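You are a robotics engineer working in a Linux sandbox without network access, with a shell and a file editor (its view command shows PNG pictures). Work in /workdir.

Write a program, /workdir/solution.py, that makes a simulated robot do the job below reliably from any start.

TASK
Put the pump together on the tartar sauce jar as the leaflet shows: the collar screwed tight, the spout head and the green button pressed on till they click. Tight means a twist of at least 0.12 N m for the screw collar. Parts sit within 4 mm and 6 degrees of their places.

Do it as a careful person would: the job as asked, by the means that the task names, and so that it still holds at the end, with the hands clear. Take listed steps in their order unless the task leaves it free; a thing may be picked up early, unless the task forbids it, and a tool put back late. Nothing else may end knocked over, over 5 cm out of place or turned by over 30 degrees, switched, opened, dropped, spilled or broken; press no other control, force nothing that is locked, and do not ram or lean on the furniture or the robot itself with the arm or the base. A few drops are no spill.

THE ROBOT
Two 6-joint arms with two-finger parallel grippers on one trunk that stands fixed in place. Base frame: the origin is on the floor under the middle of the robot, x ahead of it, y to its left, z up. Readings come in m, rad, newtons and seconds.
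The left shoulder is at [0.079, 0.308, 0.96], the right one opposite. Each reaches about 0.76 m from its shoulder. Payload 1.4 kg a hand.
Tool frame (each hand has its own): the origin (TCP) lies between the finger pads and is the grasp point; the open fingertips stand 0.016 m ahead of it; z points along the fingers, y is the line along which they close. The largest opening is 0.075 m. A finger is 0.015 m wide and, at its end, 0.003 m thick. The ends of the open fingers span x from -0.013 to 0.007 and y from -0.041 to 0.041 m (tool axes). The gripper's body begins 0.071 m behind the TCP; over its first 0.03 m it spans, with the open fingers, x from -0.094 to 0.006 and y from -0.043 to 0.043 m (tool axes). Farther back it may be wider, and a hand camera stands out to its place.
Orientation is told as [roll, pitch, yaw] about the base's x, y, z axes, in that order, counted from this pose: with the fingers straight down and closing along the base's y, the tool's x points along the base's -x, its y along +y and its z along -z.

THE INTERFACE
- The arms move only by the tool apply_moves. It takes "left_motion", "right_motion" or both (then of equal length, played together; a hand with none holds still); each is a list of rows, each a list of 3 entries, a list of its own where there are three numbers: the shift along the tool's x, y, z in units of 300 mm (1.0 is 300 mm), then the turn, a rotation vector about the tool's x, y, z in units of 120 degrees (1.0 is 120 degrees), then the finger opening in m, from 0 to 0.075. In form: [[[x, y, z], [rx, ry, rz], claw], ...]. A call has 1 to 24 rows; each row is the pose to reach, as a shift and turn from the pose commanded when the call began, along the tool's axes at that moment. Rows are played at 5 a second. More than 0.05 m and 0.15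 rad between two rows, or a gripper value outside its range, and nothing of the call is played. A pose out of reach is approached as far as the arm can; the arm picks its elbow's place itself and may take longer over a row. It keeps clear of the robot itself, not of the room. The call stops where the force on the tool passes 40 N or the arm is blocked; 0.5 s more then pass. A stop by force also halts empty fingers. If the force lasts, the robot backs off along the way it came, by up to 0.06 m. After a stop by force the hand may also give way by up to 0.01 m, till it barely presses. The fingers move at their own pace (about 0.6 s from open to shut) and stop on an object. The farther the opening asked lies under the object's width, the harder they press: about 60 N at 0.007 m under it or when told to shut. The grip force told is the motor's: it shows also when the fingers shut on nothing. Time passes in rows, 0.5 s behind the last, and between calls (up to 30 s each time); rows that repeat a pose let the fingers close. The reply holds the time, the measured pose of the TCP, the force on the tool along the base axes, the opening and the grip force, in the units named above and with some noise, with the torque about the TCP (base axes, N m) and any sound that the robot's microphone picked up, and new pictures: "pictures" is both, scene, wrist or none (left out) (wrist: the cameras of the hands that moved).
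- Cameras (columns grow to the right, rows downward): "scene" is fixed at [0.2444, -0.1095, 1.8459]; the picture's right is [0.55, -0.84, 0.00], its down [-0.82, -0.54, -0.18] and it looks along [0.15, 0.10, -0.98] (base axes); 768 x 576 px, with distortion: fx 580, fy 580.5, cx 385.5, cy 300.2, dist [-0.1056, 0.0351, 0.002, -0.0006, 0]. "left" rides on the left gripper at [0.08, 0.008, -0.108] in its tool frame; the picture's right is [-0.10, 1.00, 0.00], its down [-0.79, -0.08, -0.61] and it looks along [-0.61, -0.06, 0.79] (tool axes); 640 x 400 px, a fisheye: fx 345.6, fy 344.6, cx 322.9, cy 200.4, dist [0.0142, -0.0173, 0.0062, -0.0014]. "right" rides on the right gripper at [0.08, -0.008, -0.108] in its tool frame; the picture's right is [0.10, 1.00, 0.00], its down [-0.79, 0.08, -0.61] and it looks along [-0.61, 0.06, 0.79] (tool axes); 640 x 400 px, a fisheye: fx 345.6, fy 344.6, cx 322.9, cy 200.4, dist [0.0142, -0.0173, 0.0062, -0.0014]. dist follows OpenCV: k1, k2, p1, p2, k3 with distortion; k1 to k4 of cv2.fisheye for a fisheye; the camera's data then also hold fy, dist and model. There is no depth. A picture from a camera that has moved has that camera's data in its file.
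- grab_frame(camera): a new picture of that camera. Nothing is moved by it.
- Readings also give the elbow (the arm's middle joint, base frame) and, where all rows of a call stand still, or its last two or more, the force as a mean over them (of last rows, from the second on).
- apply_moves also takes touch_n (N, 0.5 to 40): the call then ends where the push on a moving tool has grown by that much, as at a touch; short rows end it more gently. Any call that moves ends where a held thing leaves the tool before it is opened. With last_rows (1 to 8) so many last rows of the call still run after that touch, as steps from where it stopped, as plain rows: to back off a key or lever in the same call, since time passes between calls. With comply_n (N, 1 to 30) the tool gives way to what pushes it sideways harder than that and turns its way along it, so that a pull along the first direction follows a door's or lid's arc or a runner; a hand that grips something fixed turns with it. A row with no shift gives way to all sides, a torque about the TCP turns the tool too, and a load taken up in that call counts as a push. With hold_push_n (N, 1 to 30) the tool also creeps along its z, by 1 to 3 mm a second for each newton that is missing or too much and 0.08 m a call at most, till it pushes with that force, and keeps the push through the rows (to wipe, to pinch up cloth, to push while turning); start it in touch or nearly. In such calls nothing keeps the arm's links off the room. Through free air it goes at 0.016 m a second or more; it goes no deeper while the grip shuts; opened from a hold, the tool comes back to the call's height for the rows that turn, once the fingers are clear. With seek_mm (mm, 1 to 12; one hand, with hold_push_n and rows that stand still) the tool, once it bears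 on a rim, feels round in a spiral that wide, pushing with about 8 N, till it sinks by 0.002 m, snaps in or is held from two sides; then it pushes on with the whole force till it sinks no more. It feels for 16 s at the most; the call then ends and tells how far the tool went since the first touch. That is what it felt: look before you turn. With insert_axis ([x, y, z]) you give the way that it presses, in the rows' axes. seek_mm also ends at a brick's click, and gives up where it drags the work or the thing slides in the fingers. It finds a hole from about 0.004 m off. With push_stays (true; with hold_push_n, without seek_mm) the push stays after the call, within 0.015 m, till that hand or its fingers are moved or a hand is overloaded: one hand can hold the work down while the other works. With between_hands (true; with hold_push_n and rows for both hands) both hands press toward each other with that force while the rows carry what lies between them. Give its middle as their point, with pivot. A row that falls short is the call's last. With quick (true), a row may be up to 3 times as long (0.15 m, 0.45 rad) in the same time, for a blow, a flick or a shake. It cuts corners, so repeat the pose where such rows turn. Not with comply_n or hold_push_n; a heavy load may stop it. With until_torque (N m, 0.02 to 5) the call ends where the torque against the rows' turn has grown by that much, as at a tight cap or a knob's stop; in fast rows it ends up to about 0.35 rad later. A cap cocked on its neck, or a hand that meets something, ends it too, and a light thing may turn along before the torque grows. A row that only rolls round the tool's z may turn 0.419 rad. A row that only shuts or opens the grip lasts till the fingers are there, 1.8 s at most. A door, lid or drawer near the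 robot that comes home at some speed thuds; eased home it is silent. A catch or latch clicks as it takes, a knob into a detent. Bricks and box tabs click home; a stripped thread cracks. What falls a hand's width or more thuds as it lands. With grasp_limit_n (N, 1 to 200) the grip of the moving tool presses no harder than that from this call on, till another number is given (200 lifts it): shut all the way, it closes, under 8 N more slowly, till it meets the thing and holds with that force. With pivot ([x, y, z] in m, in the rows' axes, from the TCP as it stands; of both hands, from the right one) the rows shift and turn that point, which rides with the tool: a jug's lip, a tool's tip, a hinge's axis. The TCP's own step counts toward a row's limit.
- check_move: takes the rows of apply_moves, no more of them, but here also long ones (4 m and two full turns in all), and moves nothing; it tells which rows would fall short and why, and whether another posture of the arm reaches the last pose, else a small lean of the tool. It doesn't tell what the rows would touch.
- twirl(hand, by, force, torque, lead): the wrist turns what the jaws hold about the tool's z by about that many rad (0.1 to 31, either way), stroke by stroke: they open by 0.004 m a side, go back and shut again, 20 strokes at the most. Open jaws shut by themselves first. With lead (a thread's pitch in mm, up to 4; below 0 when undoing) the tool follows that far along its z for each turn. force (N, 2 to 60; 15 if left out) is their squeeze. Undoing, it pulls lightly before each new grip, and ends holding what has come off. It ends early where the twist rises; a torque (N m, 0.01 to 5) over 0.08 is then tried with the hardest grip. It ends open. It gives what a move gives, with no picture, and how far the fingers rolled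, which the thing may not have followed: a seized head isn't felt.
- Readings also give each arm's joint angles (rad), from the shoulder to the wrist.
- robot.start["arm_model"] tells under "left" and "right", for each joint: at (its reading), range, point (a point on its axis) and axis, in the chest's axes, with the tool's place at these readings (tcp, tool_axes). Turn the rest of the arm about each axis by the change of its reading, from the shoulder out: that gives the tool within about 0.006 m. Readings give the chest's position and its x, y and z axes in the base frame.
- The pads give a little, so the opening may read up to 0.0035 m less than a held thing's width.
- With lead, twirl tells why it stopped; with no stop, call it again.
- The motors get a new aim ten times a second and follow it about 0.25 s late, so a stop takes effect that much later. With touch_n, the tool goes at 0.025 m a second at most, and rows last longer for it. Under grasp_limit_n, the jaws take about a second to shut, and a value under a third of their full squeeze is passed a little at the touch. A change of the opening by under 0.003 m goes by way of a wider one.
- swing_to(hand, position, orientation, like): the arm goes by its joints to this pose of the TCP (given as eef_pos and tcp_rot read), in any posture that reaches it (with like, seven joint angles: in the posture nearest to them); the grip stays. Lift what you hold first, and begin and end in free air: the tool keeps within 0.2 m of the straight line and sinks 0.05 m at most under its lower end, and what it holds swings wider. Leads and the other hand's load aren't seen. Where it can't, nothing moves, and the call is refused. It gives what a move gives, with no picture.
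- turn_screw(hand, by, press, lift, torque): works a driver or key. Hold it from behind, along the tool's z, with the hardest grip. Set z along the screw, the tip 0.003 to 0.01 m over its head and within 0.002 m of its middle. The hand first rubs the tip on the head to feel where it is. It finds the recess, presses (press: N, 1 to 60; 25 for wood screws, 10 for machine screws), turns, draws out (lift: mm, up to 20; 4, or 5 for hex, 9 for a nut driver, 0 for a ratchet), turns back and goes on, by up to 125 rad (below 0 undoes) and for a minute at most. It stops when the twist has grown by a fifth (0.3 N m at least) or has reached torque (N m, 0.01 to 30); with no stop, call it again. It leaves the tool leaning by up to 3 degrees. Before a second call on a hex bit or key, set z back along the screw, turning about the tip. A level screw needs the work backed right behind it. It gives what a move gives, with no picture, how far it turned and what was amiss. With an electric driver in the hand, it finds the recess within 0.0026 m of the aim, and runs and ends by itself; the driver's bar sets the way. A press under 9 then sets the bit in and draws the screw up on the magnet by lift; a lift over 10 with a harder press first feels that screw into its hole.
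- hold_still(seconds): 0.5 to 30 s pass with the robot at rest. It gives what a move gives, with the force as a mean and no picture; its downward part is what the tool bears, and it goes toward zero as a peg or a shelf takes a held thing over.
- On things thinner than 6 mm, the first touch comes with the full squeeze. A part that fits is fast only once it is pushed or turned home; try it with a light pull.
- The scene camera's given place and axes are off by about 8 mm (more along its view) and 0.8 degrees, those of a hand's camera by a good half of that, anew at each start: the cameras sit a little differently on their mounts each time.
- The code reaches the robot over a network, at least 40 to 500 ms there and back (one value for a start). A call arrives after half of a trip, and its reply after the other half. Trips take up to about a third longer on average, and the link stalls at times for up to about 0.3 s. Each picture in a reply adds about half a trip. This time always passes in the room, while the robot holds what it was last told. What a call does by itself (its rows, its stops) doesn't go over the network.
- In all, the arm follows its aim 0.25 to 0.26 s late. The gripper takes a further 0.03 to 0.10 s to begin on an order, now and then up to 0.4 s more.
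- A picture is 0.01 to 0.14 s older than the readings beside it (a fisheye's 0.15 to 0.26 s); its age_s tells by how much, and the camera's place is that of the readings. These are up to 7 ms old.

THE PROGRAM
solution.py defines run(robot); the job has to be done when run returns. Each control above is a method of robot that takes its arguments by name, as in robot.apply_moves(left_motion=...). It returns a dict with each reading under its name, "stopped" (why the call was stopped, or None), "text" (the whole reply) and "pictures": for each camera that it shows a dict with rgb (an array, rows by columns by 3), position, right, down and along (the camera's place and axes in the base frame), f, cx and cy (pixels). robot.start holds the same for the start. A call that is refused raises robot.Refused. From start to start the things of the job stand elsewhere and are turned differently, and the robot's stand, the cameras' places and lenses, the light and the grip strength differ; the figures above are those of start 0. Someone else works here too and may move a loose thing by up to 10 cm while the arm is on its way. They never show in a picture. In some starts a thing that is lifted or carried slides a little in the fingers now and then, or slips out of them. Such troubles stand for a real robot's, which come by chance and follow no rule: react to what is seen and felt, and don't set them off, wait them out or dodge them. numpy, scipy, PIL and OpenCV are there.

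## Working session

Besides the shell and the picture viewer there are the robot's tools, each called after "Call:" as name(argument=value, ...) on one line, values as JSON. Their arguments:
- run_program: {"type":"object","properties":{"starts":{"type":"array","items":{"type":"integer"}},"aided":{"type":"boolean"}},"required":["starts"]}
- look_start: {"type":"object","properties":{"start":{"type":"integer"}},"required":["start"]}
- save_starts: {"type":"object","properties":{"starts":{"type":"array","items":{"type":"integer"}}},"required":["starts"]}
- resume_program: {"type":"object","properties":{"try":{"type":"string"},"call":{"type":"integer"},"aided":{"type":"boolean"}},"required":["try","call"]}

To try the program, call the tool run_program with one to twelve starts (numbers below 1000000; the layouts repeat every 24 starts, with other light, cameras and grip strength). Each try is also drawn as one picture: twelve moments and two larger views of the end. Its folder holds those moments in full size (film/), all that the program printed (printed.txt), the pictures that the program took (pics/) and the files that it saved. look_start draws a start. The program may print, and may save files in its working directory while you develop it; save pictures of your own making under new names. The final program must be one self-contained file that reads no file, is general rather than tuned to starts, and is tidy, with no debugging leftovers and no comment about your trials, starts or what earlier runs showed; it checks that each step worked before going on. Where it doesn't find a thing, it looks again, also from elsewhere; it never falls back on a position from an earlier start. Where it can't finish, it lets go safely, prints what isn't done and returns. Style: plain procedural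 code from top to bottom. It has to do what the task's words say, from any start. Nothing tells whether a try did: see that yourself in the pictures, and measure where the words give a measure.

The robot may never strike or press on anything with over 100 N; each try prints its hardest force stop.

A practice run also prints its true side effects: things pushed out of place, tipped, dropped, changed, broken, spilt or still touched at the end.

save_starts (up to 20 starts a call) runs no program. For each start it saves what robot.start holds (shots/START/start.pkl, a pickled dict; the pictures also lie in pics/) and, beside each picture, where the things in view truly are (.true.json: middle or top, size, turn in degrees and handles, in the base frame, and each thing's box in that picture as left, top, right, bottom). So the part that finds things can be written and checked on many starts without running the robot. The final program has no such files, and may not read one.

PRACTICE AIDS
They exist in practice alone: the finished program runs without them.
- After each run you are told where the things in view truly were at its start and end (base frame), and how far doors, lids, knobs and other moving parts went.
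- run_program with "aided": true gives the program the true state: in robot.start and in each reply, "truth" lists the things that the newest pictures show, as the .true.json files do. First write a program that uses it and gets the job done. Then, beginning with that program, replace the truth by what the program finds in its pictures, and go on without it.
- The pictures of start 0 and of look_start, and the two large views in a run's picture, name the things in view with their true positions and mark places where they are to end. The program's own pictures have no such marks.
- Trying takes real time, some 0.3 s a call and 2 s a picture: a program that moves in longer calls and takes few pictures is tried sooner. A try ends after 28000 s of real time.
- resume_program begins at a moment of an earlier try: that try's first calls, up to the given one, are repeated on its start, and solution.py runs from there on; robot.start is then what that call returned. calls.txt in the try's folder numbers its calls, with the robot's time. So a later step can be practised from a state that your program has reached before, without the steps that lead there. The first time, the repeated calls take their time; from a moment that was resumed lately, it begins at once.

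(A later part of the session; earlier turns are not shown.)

Call:
run_program(starts=[60,61,62,63,64,65,66,67,68,69,70,71], aided=true)

```text
start 60: the program ran to its end; ended at 965 s after 434 calls; force stops 0; side effects: none; picture: runs/030_start60/film.png
truly, at the start (base frame, m): steel sauce jar middle [0.554, 0.055, 0.802], turned 46.0 degrees; square jar lid middle [0.509, 0.248, 0.765], turned 26.0 degrees; pump barrel middle [0.43, 0.381, 0.815], turned -132.0 degrees; valve ball middle [0.367, 0.053, 0.747], turned -177.0 degrees; pump spring middle [0.345, 0.423, 0.775], turned 16.0 degrees; pump plunger middle [0.525, -0.11, 0.801], turned -90.0 degrees; portion ring middle [0.436, 0.137, 0.745], turned 95.0 degrees; portion ring middle [0.274, 0.061, 0.745], turned 145.0 degrees; screw collar middle [0.591, -0.272, 0.76], turned -58.0 degrees; spout head middle [0.44, -0.191, 0.766], turned -90.0 degrees; push button middle [0.368, -0.02, 0.748], turned -169.0 degrees; grey pump board middle [0.439, 0.28, 0.755], turned -89.0 degrees; grey spout board middle [0.445, -0.175, 0.75], turned -90.0 degrees
truly, at the end (base frame, m): steel sauce jar middle [0.458, 0.064, 0.802], turned 48.0 degrees; square jar lid middle [0.459, 0.063, 0.875], turned -133.0 degrees; pump plunger middle [0.459, 0.063, 0.917], turned -50.0 degrees; portion ring middle [0.459, 0.063, 0.92], turned 43.0 degrees; portion ring middle [0.459, 0.063, 0.931], turned -117.0 degrees; screw collar middle [0.459, 0.063, 0.899], turned 18.0 degrees; spout head middle [0.434, 0.035, 0.973], turned 48.0 degrees; push button middle [0.46, 0.063, 0.993], turned 174.0 degrees; grey pump board middle [0.439, 0.28, 0.755], turned -89.0 degrees
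The pump is together.

start 61: the program ran to its end; ended at 1097 s after 519 calls; force stops 0; side effects: none; picture: runs/030_start61/film.png
truly, at the start (base frame, m): steel sauce jar middle [0.573, 0.005, 0.802], turned 34.0 degrees; square jar lid middle [0.564, 0.221, 0.765], turned -119.0 degrees; pump barrel middle [0.377, 0.077, 0.807], turned -30.0 degrees; valve ball middle [0.44, -0.032, 0.747], turned 0.0 degrees; pump spring middle [0.435, 0.232, 0.783], turned -147.0 degrees; pump plunger middle [0.575, -0.16, 0.801], turned -90.0 degrees; portion ring middle [0.544, -0.381, 0.745], turned -35.0 degrees; portion ring middle [0.687, -0.185, 0.745], turned 170.0 degrees; screw collar middle [0.357, -0.095, 0.76], turned -94.0 degrees; spout head middle [0.401, -0.394, 0.758], turned 53.0 degrees; push button middle [0.34, 0.001, 0.748], turned 9.0 degrees; grey spout board middle [0.495, -0.225, 0.75], turned -90.0 degrees; grey pump board middle [0.516, 0.263, 0.755], turned -98.0 degrees
truly, at the end (base frame, m): steel sauce jar middle [0.418, 0.036, 0.802], turned 34.0 degrees; square jar lid middle [0.418, 0.036, 0.875], turned -148.0 degrees; pump plunger middle [0.418, 0.036, 0.917], turned -6.0 degrees; portion ring middle [0.419, 0.036, 0.919], turned -37.0 degrees; portion ring middle [0.419, 0.036, 0.93], turned 161.0 degrees; screw collar middle [0.418, 0.036, 0.898], turned -155.0 degrees; spout head middle [0.386, 0.015, 0.973], turned 33.0 degrees; push button middle [0.418, 0.036, 0.993], turned 116.0 degrees
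Setback: the barrel slipped out of the fingers.
The pump is together.

start 62: the program ran to its end; ended at 1005 s after 366 calls; force stops 0; side effects: none; picture: runs/030_start62/film.png
truly, at the start (base frame, m): steel sauce jar middle [0.458, -0.101, 0.802], turned 34.0 degrees; square jar lid middle [0.488, 0.143, 0.765], turned 7.0 degrees; pump barrel middle [0.301, 0.158, 0.815], turned 170.0 degrees; valve ball middle [0.615, -0.113, 0.747], turned 131.0 degrees; pump spring middle [0.307, 0.086, 0.783], turned 110.0 degrees; pump plunger middle [0.525, -0.26, 0.8], turned -90.0 degrees; portion ring middle [0.485, -0.429, 0.753], turned -166.0 degrees; portion ring middle [0.476, -0.365, 0.753], turned -136.0 degrees; screw collar middle [0.377, -0.385, 0.763], turned -45.0 degrees; spout head middle [0.377, -0.483, 0.758], turned -150.0 degrees; push button middle [0.453, -0.234, 0.756], turned 37.0 degrees; grey pump board middle [0.43, 0.164, 0.755], turned -93.0 degrees; grey spout board middle [0.445, -0.325, 0.75], turned -90.0 degrees
truly, at the end (base frame, m): steel sauce jar middle [0.458, -0.101, 0.802], turned 34.0 degrees; square jar lid middle [0.458, -0.1, 0.875], turned 34.0 degrees; pump plunger middle [0.458, -0.1, 0.917], turned -62.0 degrees; portion ring middle [0.458, -0.1, 0.931], turned -87.0 degrees; portion ring middle [0.458, -0.1, 0.92], turned -52.0 degrees; screw collar middle [0.458, -0.1, 0.899], turned -12.0 degrees; spout head middle [0.427, -0.121, 0.974], turned 34.0 degrees; push button middle [0.458, -0.1, 0.993], turned -37.0 degrees; grey spout board middle [0.445, -0.325, 0.75], turned -90.0 degrees
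The pump is together.

start 63: the program ran to its end; ended at 1100 s after 444 calls; force stops 0; side effects: none; picture: runs/030_start63/film.png
truly, at the start (base frame, m): steel sauce jar middle [0.5, 0.024, 0.802], turned -162.0 degrees; square jar lid middle [0.606, 0.263, 0.765], turned -62.0 degrees; pump barrel middle [0.371, 0.361, 0.807], turned -143.0 degrees; valve ball middle [0.367, 0.047, 0.747], turned 93.0 degrees; pump spring middle [0.532, 0.145, 0.783], turned 8.0 degrees; pump plunger middle [0.575, -0.16, 0.801], turned -90.0 degrees; portion ring middle [0.549, -0.087, 0.745], turned -105.0 degrees; portion ring middle [0.326, -0.34, 0.745], turned 119.0 degrees; screw collar middle [0.487, -0.349, 0.761], turned -83.0 degrees; spout head middle [0.37, -0.152, 0.762], turned 167.0 degrees; push button middle [0.677, -0.29, 0.748], turned 38.0 degrees; grey spout board middle [0.495, -0.225, 0.75], turned -90.0 degrees; grey pump board middle [0.495, 0.235, 0.755], turned -90.0 degrees
truly, at the end (base frame, m): steel sauce jar middle [0.403, 0.017, 0.802], turned -161.0 degrees; square jar lid middle [0.403, 0.017, 0.875], turned -163.0 degrees; pump plunger middle [0.402, 0.018, 0.917], turned 3.0 degrees; portion ring middle [0.403, 0.018, 0.92], turned -102.0 degrees; portion ring middle [0.403, 0.018, 0.931], turned -102.0 degrees; screw collar middle [0.403, 0.017, 0.899], turned 11.0 degrees; spout head middle [0.439, 0.03, 0.972], turned -161.0 degrees; push button middle [0.403, 0.018, 0.993], turned 62.0 degrees
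Setback: the ring isn't where it was.
Setback: the ring slipped out of the fingers.
The pump is together.

start 64: the program ran to its end; ended at 957 s after 383 calls; force stops 0; side effects: none; picture: runs/030_start64/film.png
truly, at the start (base frame, m): steel sauce jar middle [0.478, -0.075, 0.802], turned -89.0 degrees; square jar lid middle [0.535, 0.224, 0.765], turned 34.0 degrees; pump barrel middle [0.516, 0.345, 0.807], turned 121.0 degrees; valve ball middle [0.388, 0.086, 0.755], turned -76.0 degrees; pump spring middle [0.338, -0.034, 0.775], turned -173.0 degrees; pump plunger middle [0.525, -0.21, 0.8], turned -90.0 degrees; portion ring middle [0.57, 0.033, 0.745], turned 51.0 degrees; portion ring middle [0.566, -0.336, 0.753], turned -153.0 degrees; screw collar middle [0.303, -0.106, 0.755], turned 22.0 degrees; spout head middle [0.429, -0.47, 0.758], turned 39.0 degrees; push button middle [0.449, -0.198, 0.756], turned -59.0 degrees; grey spout board middle [0.445, -0.275, 0.75], turned -90.0 degrees; grey pump board middle [0.445, 0.185, 0.755], turned -90.0 degrees
truly, at the end (base frame, m): steel sauce jar middle [0.451, -0.057, 0.802], turned -88.0 degrees; square jar lid middle [0.451, -0.057, 0.875], turned 0.0 degrees; pump plunger middle [0.452, -0.056, 0.917], turned 0.0 degrees; portion ring middle [0.452, -0.057, 0.931], turned 99.0 degrees; portion ring middle [0.452, -0.057, 0.92], turned -104.0 degrees; screw collar middle [0.451, -0.057, 0.899], turned -59.0 degrees; spout head middle [0.451, -0.018, 0.973], turned -88.0 degrees; push button middle [0.452, -0.056, 0.993], turned -21.0 degrees; grey spout board middle [0.445, -0.275, 0.75], turned -90.0 degrees
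The pump is together.

start 65: the program ran to its end; ended at 456 s after 205 calls; force stops 0; side effects: none; picture: runs/030_start65/film.png
truly, at the start (base frame, m): steel sauce jar middle [0.586, 0.006, 0.802], turned -61.0 degrees; square jar lid middle [0.52, 0.356, 0.764], turned -48.0 degrees; pump barrel middle [0.662, 0.184, 0.807], turned 83.0 degrees; valve ball middle [0.45, 0.077, 0.747], turned 179.0 degrees; pump spring middle [0.432, -0.001, 0.775], turned 141.0 degrees; pump plunger middle [0.572, -0.156, 0.801], turned -93.0 degrees; portion ring middle [0.414, -0.375, 0.745], turned 78.0 degrees; portion ring middle [0.444, -0.112, 0.753], turned 25.0 degrees; screw collar middle [0.491, -0.393, 0.755], turned -156.0 degrees; spout head middle [0.484, -0.233, 0.766], turned -93.0 degrees; push button middle [0.358, 0.037, 0.748], turned 38.0 degrees; grey spout board middle [0.489, -0.217, 0.75], turned -93.0 degrees; grey pump board middle [0.492, 0.233, 0.755], turned -90.0 degrees
truly, at the end (base frame, m): steel sauce jar middle [0.428, 0.019, 0.802], turned -60.0 degrees; square jar lid middle [0.428, 0.021, 0.875], turned 120.0 degrees; pump barrel middle [0.428, 0.02, 0.842], turned 64.0 degrees; valve ball middle [0.336, 0.111, 0.747], turned 60.0 degrees; pump spring middle [0.333, -0.109, 0.775], turned 127.0 degrees; pump plunger middle [0.572, -0.156, 0.801], turned -93.0 degrees; portion ring middle [0.414, -0.375, 0.745], turned 78.0 degrees; portion ring middle [0.444, -0.112, 0.753], turned 25.0 degrees; screw collar middle [0.491, -0.393, 0.755], turned -156.0 degrees; spout head middle [0.484, -0.233, 0.766], turned -93.0 degrees; push button middle [0.492, 0.17, 0.756], turned 155.0 degrees; grey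 pump board middle [0.492, 0.233, 0.755], turned -90.0 degrees
Setback: there is no way to take the ball to its place.
Setback: there is no way to take the ball to its place.
Setback: there is no way to take the ball to its place.
Setback: there is no way to take the ball to its place.
Setback: there is no way to take the ball to its place.
Not done: setting the ball in, setting the spring in, setting the plunger in, setting the collar in, screwing the collar tight, setting the ring in, setting the ring in, setting the spout in, setting the button in.

start 66: the program ran to its end; ended at 1323 s after 584 calls; force stops 0; side effects: none; picture: runs/030_start66/film.png
truly, at the start (base frame, m): steel sauce jar middle [0.456, 0.002, 0.802], turned 108.0 degrees; square jar lid middle [0.526, 0.19, 0.765], turned 77.0 degrees; pump barrel middle [0.282, 0.198, 0.807], turned 129.0 degrees; valve ball middle [0.426, 0.34, 0.755], turned -131.0 degrees; pump spring middle [0.288, 0.089, 0.751], turned -44.0 degrees; pump plunger middle [0.525, -0.16, 0.8], turned -90.0 degrees; portion ring middle [0.641, -0.126, 0.745], turned 147.0 degrees; portion ring middle [0.319, 0.07, 0.745], turned -144.0 degrees; screw collar middle [0.339, -0.147, 0.763], turned -145.0 degrees; spout head middle [0.384, -0.415, 0.758], turned 145.0 degrees; push button middle [0.295, -0.055, 0.748], turned -39.0 degrees; grey pump board middle [0.445, 0.235, 0.755], turned -90.0 degrees; grey spout board middle [0.445, -0.225, 0.75], turned -90.0 degrees
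truly, at the end (base frame, m): steel sauce jar middle [0.414, -0.008, 0.802], turned 111.0 degrees; square jar lid middle [0.412, -0.008, 0.875], turned 21.0 degrees; pump plunger middle [0.412, -0.008, 0.917], turned -69.0 degrees; portion ring middle [0.412, -0.008, 0.931], turned 166.0 degrees; portion ring middle [0.412, -0.008, 0.92], turned -156.0 degrees; screw collar middle [0.412, -0.008, 0.899], turned 151.0 degrees; spout head middle [0.425, -0.044, 0.972], turned 109.0 degrees; push button middle [0.413, -0.009, 0.993], turned -119.0 degrees; grey pump board middle [0.445, 0.235, 0.755], turned -90.0 degrees
Setback: the jar isn't where it was.
Setback: the jar isn't where it was.
Setback: the spout can't be brought to its place as it is held.
The pump is together.

start 67: the program ran to its end; ended at 910 s after 430 calls; force stops 0; side effects: none; picture: runs/030_start67/film.png
truly, at the start (base frame, m): steel sauce jar middle [0.64, 0.075, 0.802], turned 166.0 degrees; square jar lid middle [0.529, 0.312, 0.765], turned -175.0 degrees; pump barrel middle [0.397, 0.354, 0.815], turned -65.0 degrees; valve ball middle [0.39, 0.012, 0.747], turned -147.0 degrees; pump spring middle [0.333, 0.066, 0.775], turned 157.0 degrees; pump plunger middle [0.575, -0.11, 0.801], turned -90.0 degrees; portion ring middle [0.33, -0.107, 0.745], turned 57.0 degrees; portion ring middle [0.374, -0.056, 0.75], turned 39.0 degrees; screw collar middle [0.47, -0.174, 0.763], turned -31.0 degrees; spout head middle [0.657, -0.269, 0.758], turned 69.0 degrees; push button middle [0.625, -0.126, 0.756], turned 150.0 degrees; grey spout board middle [0.495, -0.175, 0.75], turned -90.0 degrees; grey pump board middle [0.503, 0.311, 0.755], turned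 -93.0 degrees
truly, at the end (base frame, m): steel sauce jar middle [0.454, 0.09, 0.802], turned 168.0 degrees; square jar lid middle [0.455, 0.089, 0.875], turned -103.0 degrees; pump plunger middle [0.455, 0.089, 0.917], turned -67.0 degrees; portion ring middle [0.456, 0.089, 0.93], turned 131.0 degrees; portion ring middle [0.456, 0.089, 0.919], turned -11.0 degrees; screw collar middle [0.455, 0.089, 0.898], turned -39.0 degrees; spout head middle [0.491, 0.076, 0.974], turned 162.0 degrees; push button middle [0.455, 0.088, 0.993], turned -174.0 degrees; grey pump board middle [0.503, 0.311, 0.755], turned -93.0 degrees
The pump is together.

start 68: the program ran to its end; ended at 633 s after 242 calls; force stops 0; side effects: none; picture: runs/030_start68/film.png
truly, at the start (base frame, m): steel sauce jar middle [0.463, 0.041, 0.802], turned -82.0 degrees; square jar lid middle [0.491, 0.22, 0.765], turned -5.0 degrees; pump barrel middle [0.357, 0.166, 0.807], turned -67.0 degrees; valve ball middle [0.291, -0.117, 0.747], turned -146.0 degrees; pump spring middle [0.356, -0.012, 0.775], turned -46.0 degrees; pump plunger middle [0.525, -0.11, 0.8], turned -90.0 degrees; portion ring middle [0.6, 0.043, 0.745], turned -147.0 degrees; portion ring middle [0.572, -0.024, 0.745], turned -173.0 degrees; screw collar middle [0.382, -0.176, 0.763], turned 80.0 degrees; spout head middle [0.3, 0.08, 0.758], turned -2.0 degrees; push button middle [0.54, -0.173, 0.756], turned 119.0 degrees; grey spout board middle [0.445, -0.175, 0.75], turned -90.0 degrees; grey pump board middle [0.462, 0.306, 0.755], turned -89.0 degrees
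truly, at the end (base frame, m): steel sauce jar middle [0.457, 0.039, 0.802], turned -82.0 degrees; square jar lid middle [0.455, 0.04, 0.875], turned 98.0 degrees; pump barrel middle [0.455, 0.04, 0.842], turned -129.0 degrees; pump plunger middle [0.422, -0.102, 0.757], turned 98.0 degrees; portion ring middle [0.6, 0.043, 0.745], turned -147.0 degrees; portion ring middle [0.572, -0.024, 0.745], turned -173.0 degrees; screw collar middle [0.381, -0.177, 0.763], turned 81.0 degrees; spout head middle [0.3, 0.08, 0.758], turned -2.0 degrees; push button middle [0.54, -0.173, 0.756], turned 119.0 degrees; grey pump board middle [0.462, 0.306, 0.755], turned -89.0 degrees
Setback: the plunger slipped out of the fingers.
Setback: the plunger can't be found.
Not done: setting the plunger in, setting the collar in, screwing the collar tight, setting the ring in, setting the ring in, setting the spout in, setting the button in.

start 69: the program ran to its end; ended at 1147 s after 437 calls; force stops 0; side effects: none; picture: runs/030_start69/film.png
truly, at the start (base frame, m): steel sauce jar middle [0.595, -0.017, 0.802], turned -76.0 degrees; square jar lid middle [0.423, 0.087, 0.762], turned 83.0 degrees; pump barrel middle [0.409, 0.305, 0.815], turned 28.0 degrees; valve ball middle [0.426, -0.117, 0.755], turned 16.0 degrees; pump spring middle [0.52, 0.208, 0.783], turned -105.0 degrees; pump plunger middle [0.525, -0.16, 0.801], turned -90.0 degrees; portion ring middle [0.297, 0.043, 0.745], turned -18.0 degrees; portion ring middle [0.279, -0.313, 0.745], turned -102.0 degrees; screw collar middle [0.593, -0.331, 0.76], turned -97.0 degrees; spout head middle [0.401, -0.383, 0.758], turned -177.0 degrees; push button middle [0.564, -0.244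, 0.756], turned 51.0 degrees; grey pump board middle [0.445, 0.235, 0.755], turned -90.0 degrees; grey spout board middle [0.445, -0.225, 0.75], turned -90.0 degrees
truly, at the end (base frame, m): steel sauce jar middle [0.432, 0.014, 0.802], turned -77.0 degrees; square jar lid middle [0.432, 0.014, 0.875], turned -168.0 degrees; pump plunger middle [0.432, 0.014, 0.917], turned -57.0 degrees; portion ring middle [0.432, 0.014, 0.92], turned 70.0 degrees; portion ring middle [0.432, 0.014, 0.931], turned 16.0 degrees; screw collar middle [0.432, 0.014, 0.899], turned -88.0 degrees; spout head middle [0.424, 0.051, 0.973], turned -77.0 degrees; push button middle [0.433, 0.014, 0.993], turned 28.0 degrees; grey pump board middle [0.445, 0.235, 0.755], turned -90.0 degrees
Setback: the ring isn't where it was.
The pump is together.

start 70: the program ran to its end; ended at 942 s after 451 calls; force stops 0; side effects: none; picture: runs/030_start70/film.png
truly, at the start (base frame, m): steel sauce jar middle [0.474, -0.019, 0.802], turned -90.0 degrees; square jar lid middle [0.564, 0.281, 0.765], turned 18.0 degrees; pump barrel middle [0.584, 0.059, 0.807], turned 174.0 degrees; valve ball middle [0.287, 0.233, 0.747], turned -161.0 degrees; pump spring middle [0.305, 0.065, 0.775], turned 90.0 degrees; pump plunger middle [0.525, -0.21, 0.801], turned -90.0 degrees; portion ring middle [0.601, -0.009, 0.745], turned 157.0 degrees; portion ring middle [0.3, -0.067, 0.745], turned 1.0 degrees; screw collar middle [0.357, -0.086, 0.755], turned 89.0 degrees; spout head middle [0.444, -0.4, 0.762], turned -64.0 degrees; push button middle [0.546, -0.391, 0.754], turned -78.0 degrees; grey spout board middle [0.445, -0.275, 0.75], turned -90.0 degrees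; grey pump board middle [0.458, 0.232, 0.755], turned -89.0 degrees
truly, at the end (base frame, m): steel sauce jar middle [0.423, 0.028, 0.802], turned -90.0 degrees; square jar lid middle [0.424, 0.028, 0.875], turned 88.0 degrees; pump plunger middle [0.423, 0.027, 0.917], turned -67.0 degrees; portion ring middle [0.423, 0.028, 0.931], turned 132.0 degrees; portion ring middle [0.423, 0.027, 0.92], turned -79.0 degrees; screw collar middle [0.424, 0.028, 0.899], turned 22.0 degrees; spout head middle [0.422, 0.065, 0.973], turned -89.0 degrees; push button middle [0.423, 0.027, 0.993], turned 41.0 degrees; grey spout board middle [0.445, -0.275, 0.75], turned -90.0 degrees
The pump is together.

start 71: the program ran to its end; ended at 978 s after 404 calls; force stops 0; side effects: none; picture: runs/030_start71/film.png
truly, at the start (base frame, m): steel sauce jar middle [0.575, -0.017, 0.802], turned -89.0 degrees; square jar lid middle [0.462, 0.169, 0.765], turned -40.0 degrees; pump barrel middle [0.423, 0.006, 0.807], turned 27.0 degrees; valve ball middle [0.5, 0.279, 0.755], turned -35.0 degrees; pump spring middle [0.501, 0.402, 0.775], turned 46.0 degrees; pump plunger middle [0.575, -0.21, 0.801], turned -90.0 degrees; portion ring middle [0.635, -0.344, 0.751], turned -79.0 degrees; portion ring middle [0.556, -0.271, 0.753], turned -93.0 degrees; screw collar middle [0.396, -0.368, 0.763], turned 75.0 degrees; spout head middle [0.513, -0.403, 0.762], turned -151.0 degrees; push button middle [0.4, -0.441, 0.748], turned -86.0 degrees; grey spout board middle [0.495, -0.275, 0.75], turned -90.0 degrees; grey pump board middle [0.464, 0.197, 0.755], turned -90.0 degrees
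truly, at the end (base frame, m): steel sauce jar middle [0.449, -0.049, 0.802], turned -91.0 degrees; square jar lid middle [0.45, -0.048, 0.875], turned -2.0 degrees; pump plunger middle [0.451, -0.047, 0.917], turned -52.0 degrees; portion ring middle [0.451, -0.047, 0.931], turned -30.0 degrees; portion ring middle [0.45, -0.047, 0.92], turned -55.0 degrees; screw collar middle [0.45, -0.048, 0.899], turned 103.0 degrees; spout head middle [0.453, -0.009, 0.973], turned -93.0 degrees; push button middle [0.451, -0.047, 0.993], turned -12.0 degrees; grey spout board middle [0.495, -0.275, 0.75], turned -90.0 degrees
Setback: the spout slipped out of the fingers.
The pump is together.
```

```bash
cd /workdir; cat dev/n.sh; for s in 61 63 68 71; do echo "=== $s"; grep -B7 -A14 "slipped" runs/030_start$s/notes.txt | grep -v "nudge\|^  look\|^travel\|^watch" | cut -c1-260; done
```

```text
#!/bin/bash
# n.sh RUN from-pattern lines width [extra filter]
f=$(ls -d /workdir/runs/$1*)/notes.txt
grep -v nudge $f | grep -v '^  look' | grep -v '^grip ' | grep -v '^find' | grep -Ev "${5:-^xxxx}" | sed 's/  */ /g; s/\[ /[/g; s/ \]/]/g' | awk -v p="$2" -v n="${3:-40}" 'f||$0~p{f=1; if(c++<n)print}' | cut -c1-${4:-230}
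=== 61
  settled 3 [-0.59 -0.58  0.16 -6.35 15.53 -6.21]
reached barrel [  0.44   0.51   0.83   6.35 -15.53   6.21] F [ 0.  -1.4  1.3]
gripped barrel 0.0296 [  0.86   1.13   0.63   5.98 -17.55   5.16] F [-1.2 -0.7  2.4]
STOPPED stopped in row 5 (left hand): the held thing left the tool; the commanded pose is now the measured one
SETBACK the barrel slipped out of the fingers 
REGAIN left [ -0.53 -14.46 -16.78   9.61   0.21   1.58]
=== 63
  settled 1 [-0.36  0.26 -1.18 -5.09  6.29 -1.71]
reached ring [  0.91  -0.23   1.3    6.77 -10.32   0.82] F [-2.1 -1.1  7.5]
gripped ring 0.0243 [  2.42  -1.21   1.24   1.08 -14.93   1.22] F [-2.  -0.9  8.5]
CHECKPOINT ring_taken call 320 t 807.0 cpu 136.0474
HEARD 811.5 ['heard: thud']
STOPPED stopped in row 18 (right hand): the held thing left the tool; the commanded pose is now the measured one
SETBACK the ring slipped out of the fingers 
REGAIN right [  0.92  25.6  -48.98  49.29   0.3   -0.13]
=== 68
  settled 1 [ 0.91 -0.18  0.47  4.    3.91 -1.81]
reached plunger [-0.94  0.2   0.5  -4.   -3.91  1.81] F [-0.8  1.   1.4]
gripped plunger 0.011 [-1.43 -0.34 -0.26 -4.36 -1.91 -0.97] F [-1.5  0.4  1.7]
CHECKPOINT plunger_taken call 161 t 390.6 cpu 112.5277
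STOPPED stopped in row 8 (right hand): the held thing left the tool; the commanded pose is now the measured one
SETBACK the plunger slipped out of the fingers 
REGAIN right [  0.66   4.02 -42.36  45.76  -0.29  -0.51]
=== 71
  settled 1 [ 0.38 -0.8  -0.11  2.98  6.19 -5.33]
reached spout [-0.41  0.79  1.09 -2.98 -6.19  5.33] F [-0.3  0.5  0.2]
gripped spout 0.0285 [-0.31  0.52  0.79 -6.57 -8.    9.68] F [-0.6  0.1  1.7]
CHECKPOINT spout_taken call 334 t 799.5 cpu 132.8091
STOPPED stopped in row 10 (right hand): the held thing left the tool; the commanded pose is now the measured one
SETBACK the spout slipped out of the fingers 
REGAIN right [ -0.2    6.8  -38.93  49.3    1.02  -3.62]
find spout [(np.float32(0.28), np.float64(0.49), 0), (np.float32(0.2), np.float64(0.12), 1)] [ 464.17 -394.35  747.89]
grip spout [ inf 3.12] [180.  30.]
FETCH spout 3.1182 right shift inf
```

```bash
cd /workdir; grep -h "^SEAT\|^DROP" runs/030_start*/notes.txt | sort -k2,2 -s | cut -c1-110 | awk '{k=$2; if(k=="spout"||k=="button"||k=="ball"||k=="spring") print}'; grep -c RUBBED runs/030_start*/notes.txt | tr '\n' ' '; grep -h -B1 "RUBBED" runs/030_start*/notes.txt | cut -c1-130
```

```text
DROP ball 0.2341 40
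DROP ball 0.2039 40
DROP ball 0.0246 40
DROP ball 0.2267 40
DROP ball 0.076 40
DROP ball 0.0448 40
DROP ball 0.1061 40
DROP ball 0.1575 40
DROP ball 0.0997 40
DROP ball 0.2217 40
DROP ball 0.2756 40
SEAT button 0.4573 [ 2.42 -1.04  1.27 11.06 19.56  0.05] height 246.6195
SEAT button 0.5353 [  1.06  -0.56  -1.72 -24.48 -18.02  -0.22] height 244.6423
SEAT button 0.5442 [  1.5   -0.02  -0.39 -36.25  18.52  -0.35] height 244.8764
SEAT button 0.5208 [ 1.06 -0.74 -0.54 -3.72  0.62  0.  ] height 245.2404
SEAT button 0.5161 [  1.74   1.    -0.39 -37.46   2.59   0.34] height 245.6729
SEAT button 0.5755 [ 1.78 -1.2   0.63 -8.22 12.05  0.03] height 246.4777
SEAT button 0.4795 [  0.43  -1.66  -0.67  19.2  -26.32   0.03] height 244.9143
SEAT button 0.548 [  2.44   0.19  -0.73 -11.14  22.86   0.14] height 244.8774
SEAT button 0.5708 [  0.69  -1.12   0.12  -6.84 -11.83  -0.04] height 245.2894
SEAT button 0.5673 [  1.78   1.2   -0.47 -36.19   0.49   0.15] height 245.2415
SEAT spout 0.2815 [ 2.41 -1.01  0.64  6.33 43.24 -1.86] height 215.4906
SEAT spout 0.2984 [  0.24  -0.37  -2.28 -19.55  30.6    6.67] height 213.5822
SEAT spout 0.304 [  1.06  -0.81  -0.14 -17.16  21.83  -5.61] height 214.6296
SEAT spout 0.3501 [ 0.13  0.67 -0.44 10.82 29.18  9.99] height 214.8357
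SEAT spout 0.3373 [ 2.23  1.26 -0.31 -5.97 -1.63  1.54] height 215.2558
SEAT spout 0.2602 [  0.24   0.49   0.74  -1.86 -12.35 -31.23] height 216.094
SEAT spout 0.3093 [  0.8   -1.35   0.37   7.99  11.55 -27.98] height 215.4505
SEAT spout 0.3362 [ 1.12  0.27 -0.02 -2.86 15.31  1.54] height 215.092
SEAT spout 0.3119 [ 0.65 -0.48  0.13 -4.44 14.61 12.26] height 214.8076
SEAT spout 0.3378 [  1.4    0.75  -0.49   1.3   13.78 -18.82] height 214.7233
DROP spring 0.1653 48
DROP spring 0.1471 50
DROP spring 0.0767 50
DROP spring 0.1004 50
DROP spring 0.0903 46
DROP spring 0.0674 50
DROP spring 0.0656 50
DROP spring 0.1545 50
DROP spring 0.0757 50
DROP spring 0.0786 54
DROP spring 0.0626 52
runs/030_start60/notes.txt:1 runs/030_start61/notes.txt:3 runs/030_start62/notes.txt:1 runs/030_start63/notes.txt:1 runs/030_start64/notes.txt:2 runs/030_start65/notes.txt:2 runs/030_start66/notes.txt:7 runs/030_start67/notes.txt:2 runs/030_start68/notes.txt:1 runs/030_start69/notes.txt:1 runs/030_start70/notes.txt:3 runs/030_start71/notes.txt:1 dipped spring [-0.85 -0.42 -1.6   9.75 -5.22 -6.53] F [-2.6  0.6  5.1]
  RUBBED spring [  9.28  -2.11  -9.76  -8.89 -29.4    5.16] F [-3.6  2.6 -2.1]
--
dipped barrel [  0.47  -6.45   2.69 -15.33 -10.77  -4.2 ] F [-3.1  3.4  4.6]
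  RUBBED barrel [  3.8  -12.47   3.13 -46.41 -23.68  -7.61] F [-4.7  2.4  1.2]
--
dipped spring [ 0.62 -2.11 -0.15 -4.3  -6.19 -3.06] F [-3.1  1.9  6.1]
  RUBBED spring [  0.97  -2.68  -0.04 -17.81 -16.82  -0.92] F [-4.9  3.5  2.1]
--
dipped spout [  3.17   3.38   0.92   1.71 -28.6   -6.32] F [-4.3 -2.   1.4]
  RUBBED spout [  2.1    5.68   2.26  28.32 -36.94   5.93] F [3.2 2.2 6.3]
--
dipped lid [ 0.81 -4.81  1.3  14.26 -6.6  -6.49] F [-5.2  5.1 -0.5]
  RUBBED lid [  2.87  -4.99  -1.06 -25.21  -8.33  -0.17] F [-0.7  0.7  0.1]
--
dipped barrel [  7.02  -5.19   0.55 -19.01 -22.8    1.58] F [-2.7  2.2  4.1]
  RUBBED barrel [ 13.41  -7.77   0.97 -33.57 -41.58  10.98] F [-2.6  2.4  0.2]
--
dipped lid [  2.5    0.8   -1.39 -10.08 -13.85  10.98] F [-4.5  2.7  0.8]
  RUBBED lid [  4.3   -1.77  -0.7   -8.67 -15.31  -4.97] F [-6.   4.4 -1.6]
--
dipped plunger [-1.64 -0.05 -0.75  0.59 -1.42 -1.94] F [-4.8 -2.   4.1]
  RUBBED plunger [  1.99   5.28 -13.1    7.55  -4.18  10.42] F [5.  2.3 1.7]
--
dipped barrel [ 11.77  -1.65   0.8  -21.9  -22.75  17.23] F [-3.6  4.1  2.6]
  RUBBED barrel [ 15.58  -2.57   1.09 -18.2  -51.38  19.29] F [-1.8  1.5  2.8]
--
dipped barrel [ 4.18 -2.82  0.4  36.78 32.82  2.47] F [-2.6  4.2  2.3]
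  RUBBED barrel [ 11.92  -3.78   0.63 -18.87 -41.52  12.04] F [-2.5  2.4  1.8]
--
dipped lid [ -4.33  -0.55   7.02   9.22 -16.05   3.59] F [-1.2  0.9 13. ]
  RUBBED lid [ -3.36   0.66   6.33 -10.57  10.15  11.36] F [-3.6  3.2  9.2]
--
dipped lid [ -3.46  -1.2    3.51 -22.41  18.73  -2.21] F [-3.8  2.4 10.3]
  RUBBED lid [-3.04 -0.03 -2.48  0.22 12.65 10.68] F [-3.8  1.9  5.6]
--
dipped barrel [  2.59  -5.02   4.27 -13.26 -19.42 -10.51] F [-4.5  3.4  5.6]
  RUBBED barrel [  5.66 -14.16   4.78 -47.73 -30.8   -7.28] F [-2.   1.6  4.6]
--
dipped spring [-0.03 -1.06  0.37 -1.44 -8.58  2.9 ] F [-4.6  4.8  3.9]
  RUBBED spring [ -0.05  -2.31   0.65 -11.82 -17.29  -2.9 ] F [-1.7  1.4  5.6]
--
dipped ring [ 1.82 -1.51  1.28  1.27  1.1   8.16] F [-2.3  1.4  4.7]
  RUBBED ring [  2.68  -2.93   1.93 -31.75 -27.03  -0.4 ] F [-2.6  1.4  2.1]
--
dipped spout [-1.53  4.01  0.9  26.54 18.09 -8.88] F [-2.7 -3.   4.6]
  RUBBED spout [ 0.48  2.69 -0.3  30.2  -9.62 -2.99] F [2.8 0.9 3.8]
--
dipped spout [-1.08  3.71  2.57 31.4  14.55 -4.52] F [-5.1 -2.3  2.4]
  RUBBED spout [ 0.54 -0.07 -8.08 10.78 -6.39 -2.9 ] F [5.1 0.3 1.9]
--
dipped spring [  1.58   1.17   1.16  14.44 -15.94  -4.88] F [-6.7  2.2  5.5]
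  RUBBED spring [  2.72   1.22   1.41  -6.29 -24.47  -2.96] F [-2.3  2.   4. ]
--
dipped ring [-0.15  1.87  1.2   1.36 -9.29  8.65] F [-4.9 -4.6  2.3]
  RUBBED ring [  0.29  -0.91 -22.06  -9.68  16.88   1.96] F [4.7 6.1 2.9]
--
dipped lid [  2.59  -0.15  -2.19   0.59 -19.6   -8.16] F [-3.7  2.4  1.5]
  RUBBED lid [ 1.87 -1.74 -1.06 -3.24 -8.78  1.37] F [ 1.4 -1.   3.8]
--
dipped button [  0.85  -0.77  -1.08  27.39 -13.8   -5.1 ] F [-1.6 -2.1  0.9]
  RUBBED button [  2.56  -1.16  -0.41  21.12 -22.99  -6.2 ] F [3.8 3.7 4. ]
--
dipped lid [ 2.48 -1.77  0.81 25.16  1.57  2.08] F [-1.   1.4  2.6]
  RUBBED lid [  4.41  -0.71  -0.76  -4.47 -22.19  -0.52] F [-5.3  3.8 -0.4]
--
dipped lid [ 0.02  1.62 -0.86 17.72 -8.33  7.87] F [-4.3  2.6  0.8]
  RUBBED lid [ 1.86 -0.76 -6.48 -1.38  0.24  1.88] F [-2.5  2.7 -1.2]
--
dipped barrel [  5.36  -7.31  -0.46 -13.67 -15.54   7.86] F [-2.7  1.6  4.4]
  RUBBED barrel [  3.88  -1.06 -14.48  -4.05   0.89   1.27] F [-5.1  2.2 -2.1]
--
dipped lid [ 0.69 -1.3   1.16 23.23  1.42 16.95] F [-1.4  2.1  2.8]
  RUBBED lid [-0.04 -1.57 -6.83 -3.08  1.29  3.03] F [-1.9  2.4 -1.4]
```

```bash
cd /workdir; for s in 67 66 71; do echo == $s; grep -A200 "CHECKPOINT spout_taken" runs/030_start$s/notes.txt | grep "truth\|press\|dipped\|unloaded\|RUB\|SEAT\|HEARD\|CHECK\|^grip" | python3 -c "
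import sys,re
last=None
for l in sys.stdin:
    if 'truth' in l:
        T=eval(l.split('truth',1)[1]);s=' '.join('%s:%s'%(t[0],t[4]) for t in T if t[0] in('jar','spout','button','plunger'))
        if s!=last: print('   ',s)
        last=s
    else: print(re.sub(' +',' ',l.rstrip())[:150])
"; done
```

```text
== 67
CHECKPOINT spout_taken call 369 t 785.9 cpu 146.7051
    jar:168.0 plunger:-67.0 spout:160.0
    jar:168.0 plunger:-67.0 spout:162.0
dipped spout [ 0.85 -1.25 -5.95 2.7 -1.09 -6.62] F [-3.5 1.4 1. ]
 press 5 [ 0.09 0.75 -0.13 0.79 1.7 0.28] F [-1.9 -0.3 4.3] [-0.02, -0.01, 0.0] 0.0286
 press 9 [-2.12 0.35 -4.5 8.32 12.39 -3.64] F [0.3 0.5 7.5] [0.01, -0.01, -0.01] 0.0286
HEARD 825.9 ['heard: snap']
 press 14 [ -1.69 1.26 -10.9 10.55 17.02 -0.33] F [ 0.2 0.2 11.4] [0.05, -0.08, 0.01] 0.0286
 unloaded [ 0.21 1.35 -8.98 4.76 7.09 3.6 ] F [0.3 0.6 2.5] height 214.1034
SEAT spout 0.3093 [ 0.8 -1.35 0.37 7.99 11.55 -27.98] height 215.4505
CHECKPOINT setting_the_spout_in call 398 t 837.0 cpu 152.982
grip button [ inf 1.76] [ 0. 42.]
    button:150.0
gripped button 0.0367 [ 0.56 -0.69 -0.22 5.55 -4.21 24.58] F [-1.3 -1. 2.8]
CHECKPOINT button_taken call 406 t 853.8 cpu 153.8973
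    jar:168.0 plunger:-67.0 spout:162.0 button:-173.0
    jar:168.0 plunger:-67.0 spout:162.0 button:-174.0
dipped button [ 0.3 0.56 -6.46 11.82 6.18 -6.08] F [-0.6 -1.3 0.6]
 press 5 [ 0.76 -2.25 -1.91 -7.47 1.48 -3.35] F [0. 0.4 5.9] [0.0, 0.08, 0.01] 0.0366
HEARD 888.1 ['heard: snap']
 press 9 [ 0.44 -1.66 -4.1 -5.22 0.51 -1.87] F [-2.1 0.3 9.9] [0.01, 0.04, -0.01] 0.0366
 unloaded [ 0.54 -0.49 -2.29 3.09 -0.78 -1.96] F [-0.2 0.8 3.3] height 244.3403
SEAT button 0.4795 [ 0.43 -1.66 -0.67 19.2 -26.32 0.03] height 244.9143
CHECKPOINT setting_the_button_in call 427 t 897.7 cpu 159.3844
== 66
CHECKPOINT spout_taken call 521 t 1154.0 cpu 177.1275
CHECKPOINT spout_taken call 524 t 1159.0 cpu 177.2779
    jar:111.0 plunger:-69.0 spout:110.0
    jar:111.0 plunger:-69.0 spout:109.0
dipped spout [-1.53 4.01 0.9 26.54 18.09 -8.88] F [-2.7 -3. 4.6]
 RUBBED spout [ 0.48 2.69 -0.3 30.2 -9.62 -2.99] F [2.8 0.9 3.8]
    jar:111.0 plunger:-69.0 spout:110.0
dipped spout [-1.08 3.71 2.57 31.4 14.55 -4.52] F [-5.1 -2.3 2.4]
 RUBBED spout [ 0.54 -0.07 -8.08 10.78 -6.39 -2.9 ] F [5.1 0.3 1.9]
 press 5 [ 0.27 -0.23 0.16 -5.44 -4.05 2.28] F [ 1. -0.2 4.6] [0.01, 0.0, -0.01] 0.0284
 press 9 [ 1.24 -2.05 -2.26 -8.42 -4.05 -0.15] F [ 2.6 0.4 10.4] [0.04, -0.05, 0.01] 0.0284
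HEARD 1220.3 ['heard: snap']
 press 14 [ 0.58 -1.53 -7.88 -13.6 -3.6 0.57] F [ 1.4 0.1 13.2] [0.06, 0.02, 0.06] 0.0284
 unloaded [ 0.25 -0.23 -5.82 0.16 0.99 0.47] F [3.7 0.7 4.2] height 215.6169
    jar:111.0 plunger:-69.0 spout:109.0
SEAT spout 0.2602 [ 0.24 0.49 0.74 -1.86 -12.35 -31.23] height 216.094
CHECKPOINT setting_the_spout_in call 552 t 1232.8 cpu 188.8979
grip button [1.47 0.96] [345. 30.]
    button:-39.0
gripped button 0.0371 [-0.91 2.12 1.3 21.14 0.95 5.19] F [-1.1 -2.1 8. ]
CHECKPOINT button_taken call 562 t 1263.7 cpu 191.6255
    jar:111.0 plunger:-69.0 spout:109.0 button:-117.0
    jar:111.0 plunger:-69.0 spout:109.0 button:-119.0
dipped button [ 0.51 1.3 -5.51 5.54 2.79 2.08] F [-2.6 -2. 1.1]
 press 5 [-0.14 -0.1 0.13 1.38 0.25 1.6 ] F [0.6 0.8 5.4] [0.0, 0.0, 0.04] 0.0368
 press 9 [-0.41 0.62 -0.58 0.51 1.22 2.62] F [ 1.1 0.3 10.5] [-0.03, -0.03, -0.02] 0.0368
HEARD 1298.8 ['heard: snap']
 press 14 [-1.67 0.66 -2.31 -3.3 5. 6.67] F [ 1.3 0. 13.5] [-0.02, -0.02, 0.01] 0.0368
 unloaded [ 0.39 -0.18 -1.24 0.1 2.76 -0.69] F [-0.8 -1.3 1.5] height 247.3236
SEAT button 0.5755 [ 1.78 -1.2 0.63 -8.22 12.05 0.03] height 246.4777
CHECKPOINT setting_the_button_in call 582 t 1310.3 cpu 198.2016
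== 71
CHECKPOINT spout_taken call 334 t 799.5 cpu 132.8091
grip spout [ inf 3.12] [180. 30.]
    spout:-146.0
gripped spout 0.0282 [ 0.62 1.47 0.71 12.25 -4.52 -8.6 ] F [-1.1 -0.2 2.6]
CHECKPOINT spout_taken call 354 t 849.9 cpu 139.5676
    jar:-91.0 plunger:-52.0 spout:-92.0
dipped spout [ 0.08 0.07 -6.04 -0.39 11.23 -14.11] F [-5.7 -2.7 1.2]
 press 5 [-0.37 -0.43 -0.06 -0.37 2.93 -2.98] F [-2.3 -1.5 3.6] [-0.03, 0.01, -0.02] 0.028
 press 9 [ -0.53 -1.64 -4.22 -12.48 10.96 -3.03] F [0.1 0.9 6.8] [0.0, 0.03, -0.02] 0.028
HEARD 885.0 ['heard: snap']
 press 14 [ -0.44 -1.15 -10.69 -13.92 15.23 0.2 ] F [ 1.5 1.5 13.9] [-0.01, 0.03, 0.0] 0.028
 unloaded [-0.01 -0.61 -7.97 -3.55 10.81 -3.84] F [-1.7 0.3 1.3] height 214.8756
SEAT spout 0.3378 [ 1.4 0.75 -0.49 1.3 13.78 -18.82] height 214.7233
CHECKPOINT setting_the_spout_in call 374 t 897.0 cpu 147.3625
grip button [ inf 0.78] [300. 23.]
    button:-86.0
gripped button 0.0368 [-2.83 -1.23 -0.89 -7.87 1.08 -4.27] F [-1.7 0.5 4.2]
CHECKPOINT button_taken call 382 t 918.0 cpu 148.417
    jar:-91.0 plunger:-52.0 spout:-92.0 button:-15.0
    jar:-91.0 plunger:-52.0 spout:-92.0 button:-12.0
dipped button [ 0.07 0.15 -6.91 -12.02 -1.35 4.76] F [-1.4 -0.3 -0.2]
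 press 5 [-0.13 -0.06 -0.77 -1.87 1.02 4.2 ] F [ 0.1 -0.3 3.6] [0.01, -0.05, 0.03] 0.0366
 press 9 [-0.11 -1.13 -1.73 -2.54 3.79 -0.54] F [ 0.3 -1.2 7.2] [0.01, -0.05, -0.06] 0.0366
HEARD 955.5 ['heard: snap']
 press 14 [-0.79 -0.12 -3.58 -6.28 5.81 1.31] F [ 1.6 0.8 16.3] [0.0, -0.03, 0.01] 0.0366
 unloaded [ 0. -0.44 -1.45 -4.62 -1.48 1.51] F [-3.4 -2.8 -2.2] height 244.5446
    jar:-91.0 plunger:-52.0 spout:-93.0 button:-12.0
SEAT button 0.5673 [ 1.78 1.2 -0.47 -36.19 0.49 0.15] height 245.2415
CHECKPOINT setting_the_button_in call 402 t 966.5 cpu 154.5861
```

```bash
cd /workdir; dev/n.sh 030_start65 'setting_the_barrel_in' 12 200; grep -n "CLEAR\|goal" runs/030_start65/notes.txt | cut -c1-160; echo; dev/n.sh 030_start68 'slipped' 40 330 '^travel|^watch'
```

```text
CHECKPOINT setting_the_barrel_in call 187 t 395.7 cpu 106.8514
FETCH ball inf left shift inf
SETBACK there is no way to take the ball to its place 
FETCH ball inf left shift inf
SETBACK there is no way to take the ball to its place 
FETCH ball inf left shift inf
SETBACK there is no way to take the ball to its place 
FETCH ball inf left shift inf
SETBACK there is no way to take the ball to its place 
FETCH ball inf left shift inf
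SETBACK there is no way to take the ball to its place 
travel left 0 spare 0.0232 ends [48.2 48.2] rows 22
20:  goal [0.4  0.02 0.74] 4.6166 4.6166 ['button', 'spring', 'ball']
21:jar goal [0.4  0.02 0.74] from [0.57 0.01 0.74] 4.6166 0.443 0.4642
23:CLEAR button 0.3787 [0.34 0.04 0.74] [0.47 0.18 0.75]
40:CLEAR ball 0.7112 [0.44 0.08 0.74] [0.32 0.12 0.74]
56:CLEAR spring 0.8162 [0.42 0.01 0.74] [ 0.32 -0.11  0.74]
101:  goal [0.41 0.02 0.74] 0.0 0.0 []
102:jar goal [0.41 0.02 0.74] from [0.41 0.02 0.74] 0.0 0.4472 0.4779

SETBACK the plunger slipped out of the fingers 
REGAIN right [0.66 4.02 -42.36 45.76 -0.29 -0.51]
SETBACK the plunger can't be found 
```

```bash
cd /workdir; wc -l src/* dev/*.py | tail -60; cat dev/build.sh; cat dev/t_job.py; cat dev/n.sh
```

```text
    20 dev/b2.py
    17 dev/b3.py
     9 dev/b4.py
    22 dev/cam.py
    27 dev/col.py
  2368 dev/core.py
    35 dev/data.py
    59 dev/dbg.py
    44 dev/dims.py
    12 dev/ed.py
    14 dev/edge.py
    34 dev/explore1.py
    23 dev/explore2.py
    37 dev/explore3.py
    16 dev/f1.py
    15 dev/f2.py
     6 dev/fine.py
    20 dev/fingers.py
    62 dev/fingers2.py
    22 dev/fitcal.py
    23 dev/g1.py
    16 dev/g2.py
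    13 dev/k1.py
    35 dev/kin.py
     9 dev/lag.py
    32 dev/lay.py
     6 dev/ld.py
    19 dev/leaf.py
     9 dev/lg.py
    10 dev/m19.py
    24 dev/mkworld.py
    92 dev/mock.py
    17 dev/nud.py
    16 dev/ov.py
    83 dev/sfm.py
    15 dev/sheet.py
    11 dev/shots.py
    14 dev/sp.py
    18 dev/t1.py
    14 dev/t2.py
    22 dev/t3.py
    28 dev/t53.py
    35 dev/t_e1.py
    27 dev/t_e2.py
    25 dev/t_e3.py
    26 dev/t_e4.py
    36 dev/t_e5.py
    41 dev/t_e6.py
    24 dev/t_e7.py
    23 dev/t_e8.py
    16 dev/t_j.py
     7 dev/t_job.py
    28 dev/t_m1.py
    10 dev/t_plan.py
    14 dev/t_survey.py
    13 dev/tau.py
     9 dev/tr.py
    15 dev/vc.py
    22 dev/vw.py
  6248 total
#!/bin/bash
# usage: build.sh [test file]   (dev build: core + debug helpers + optional test main)
cd /workdir; cat src/*.py dev/dbg.py > dev/core.py; cat dev/core.py "$@" > solution.py; python3 -m py_compile solution.py
PATIENCE = 5
CALL_LIMIT[0] = 760
_run = run
def run(robot):
    watchdog(5400, 1500)
    try: _run(robot)
    except TimeoutError as e: print("TIMEOUT", e)
#!/bin/bash
# n.sh RUN from-pattern lines width [extra filter]
f=$(ls -d /workdir/runs/$1*)/notes.txt
grep -v nudge $f | grep -v '^  look' | grep -v '^grip ' | grep -v '^find' | grep -Ev "${5:-^xxxx}" | sed 's/  */ /g; s/\[ /[/g; s/ \]/]/g' | awk -v p="$2" -v n="${3:-40}" 'f||$0~p{f=1; if(c++<n)print}' | cut -c1-${4:-230}
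```

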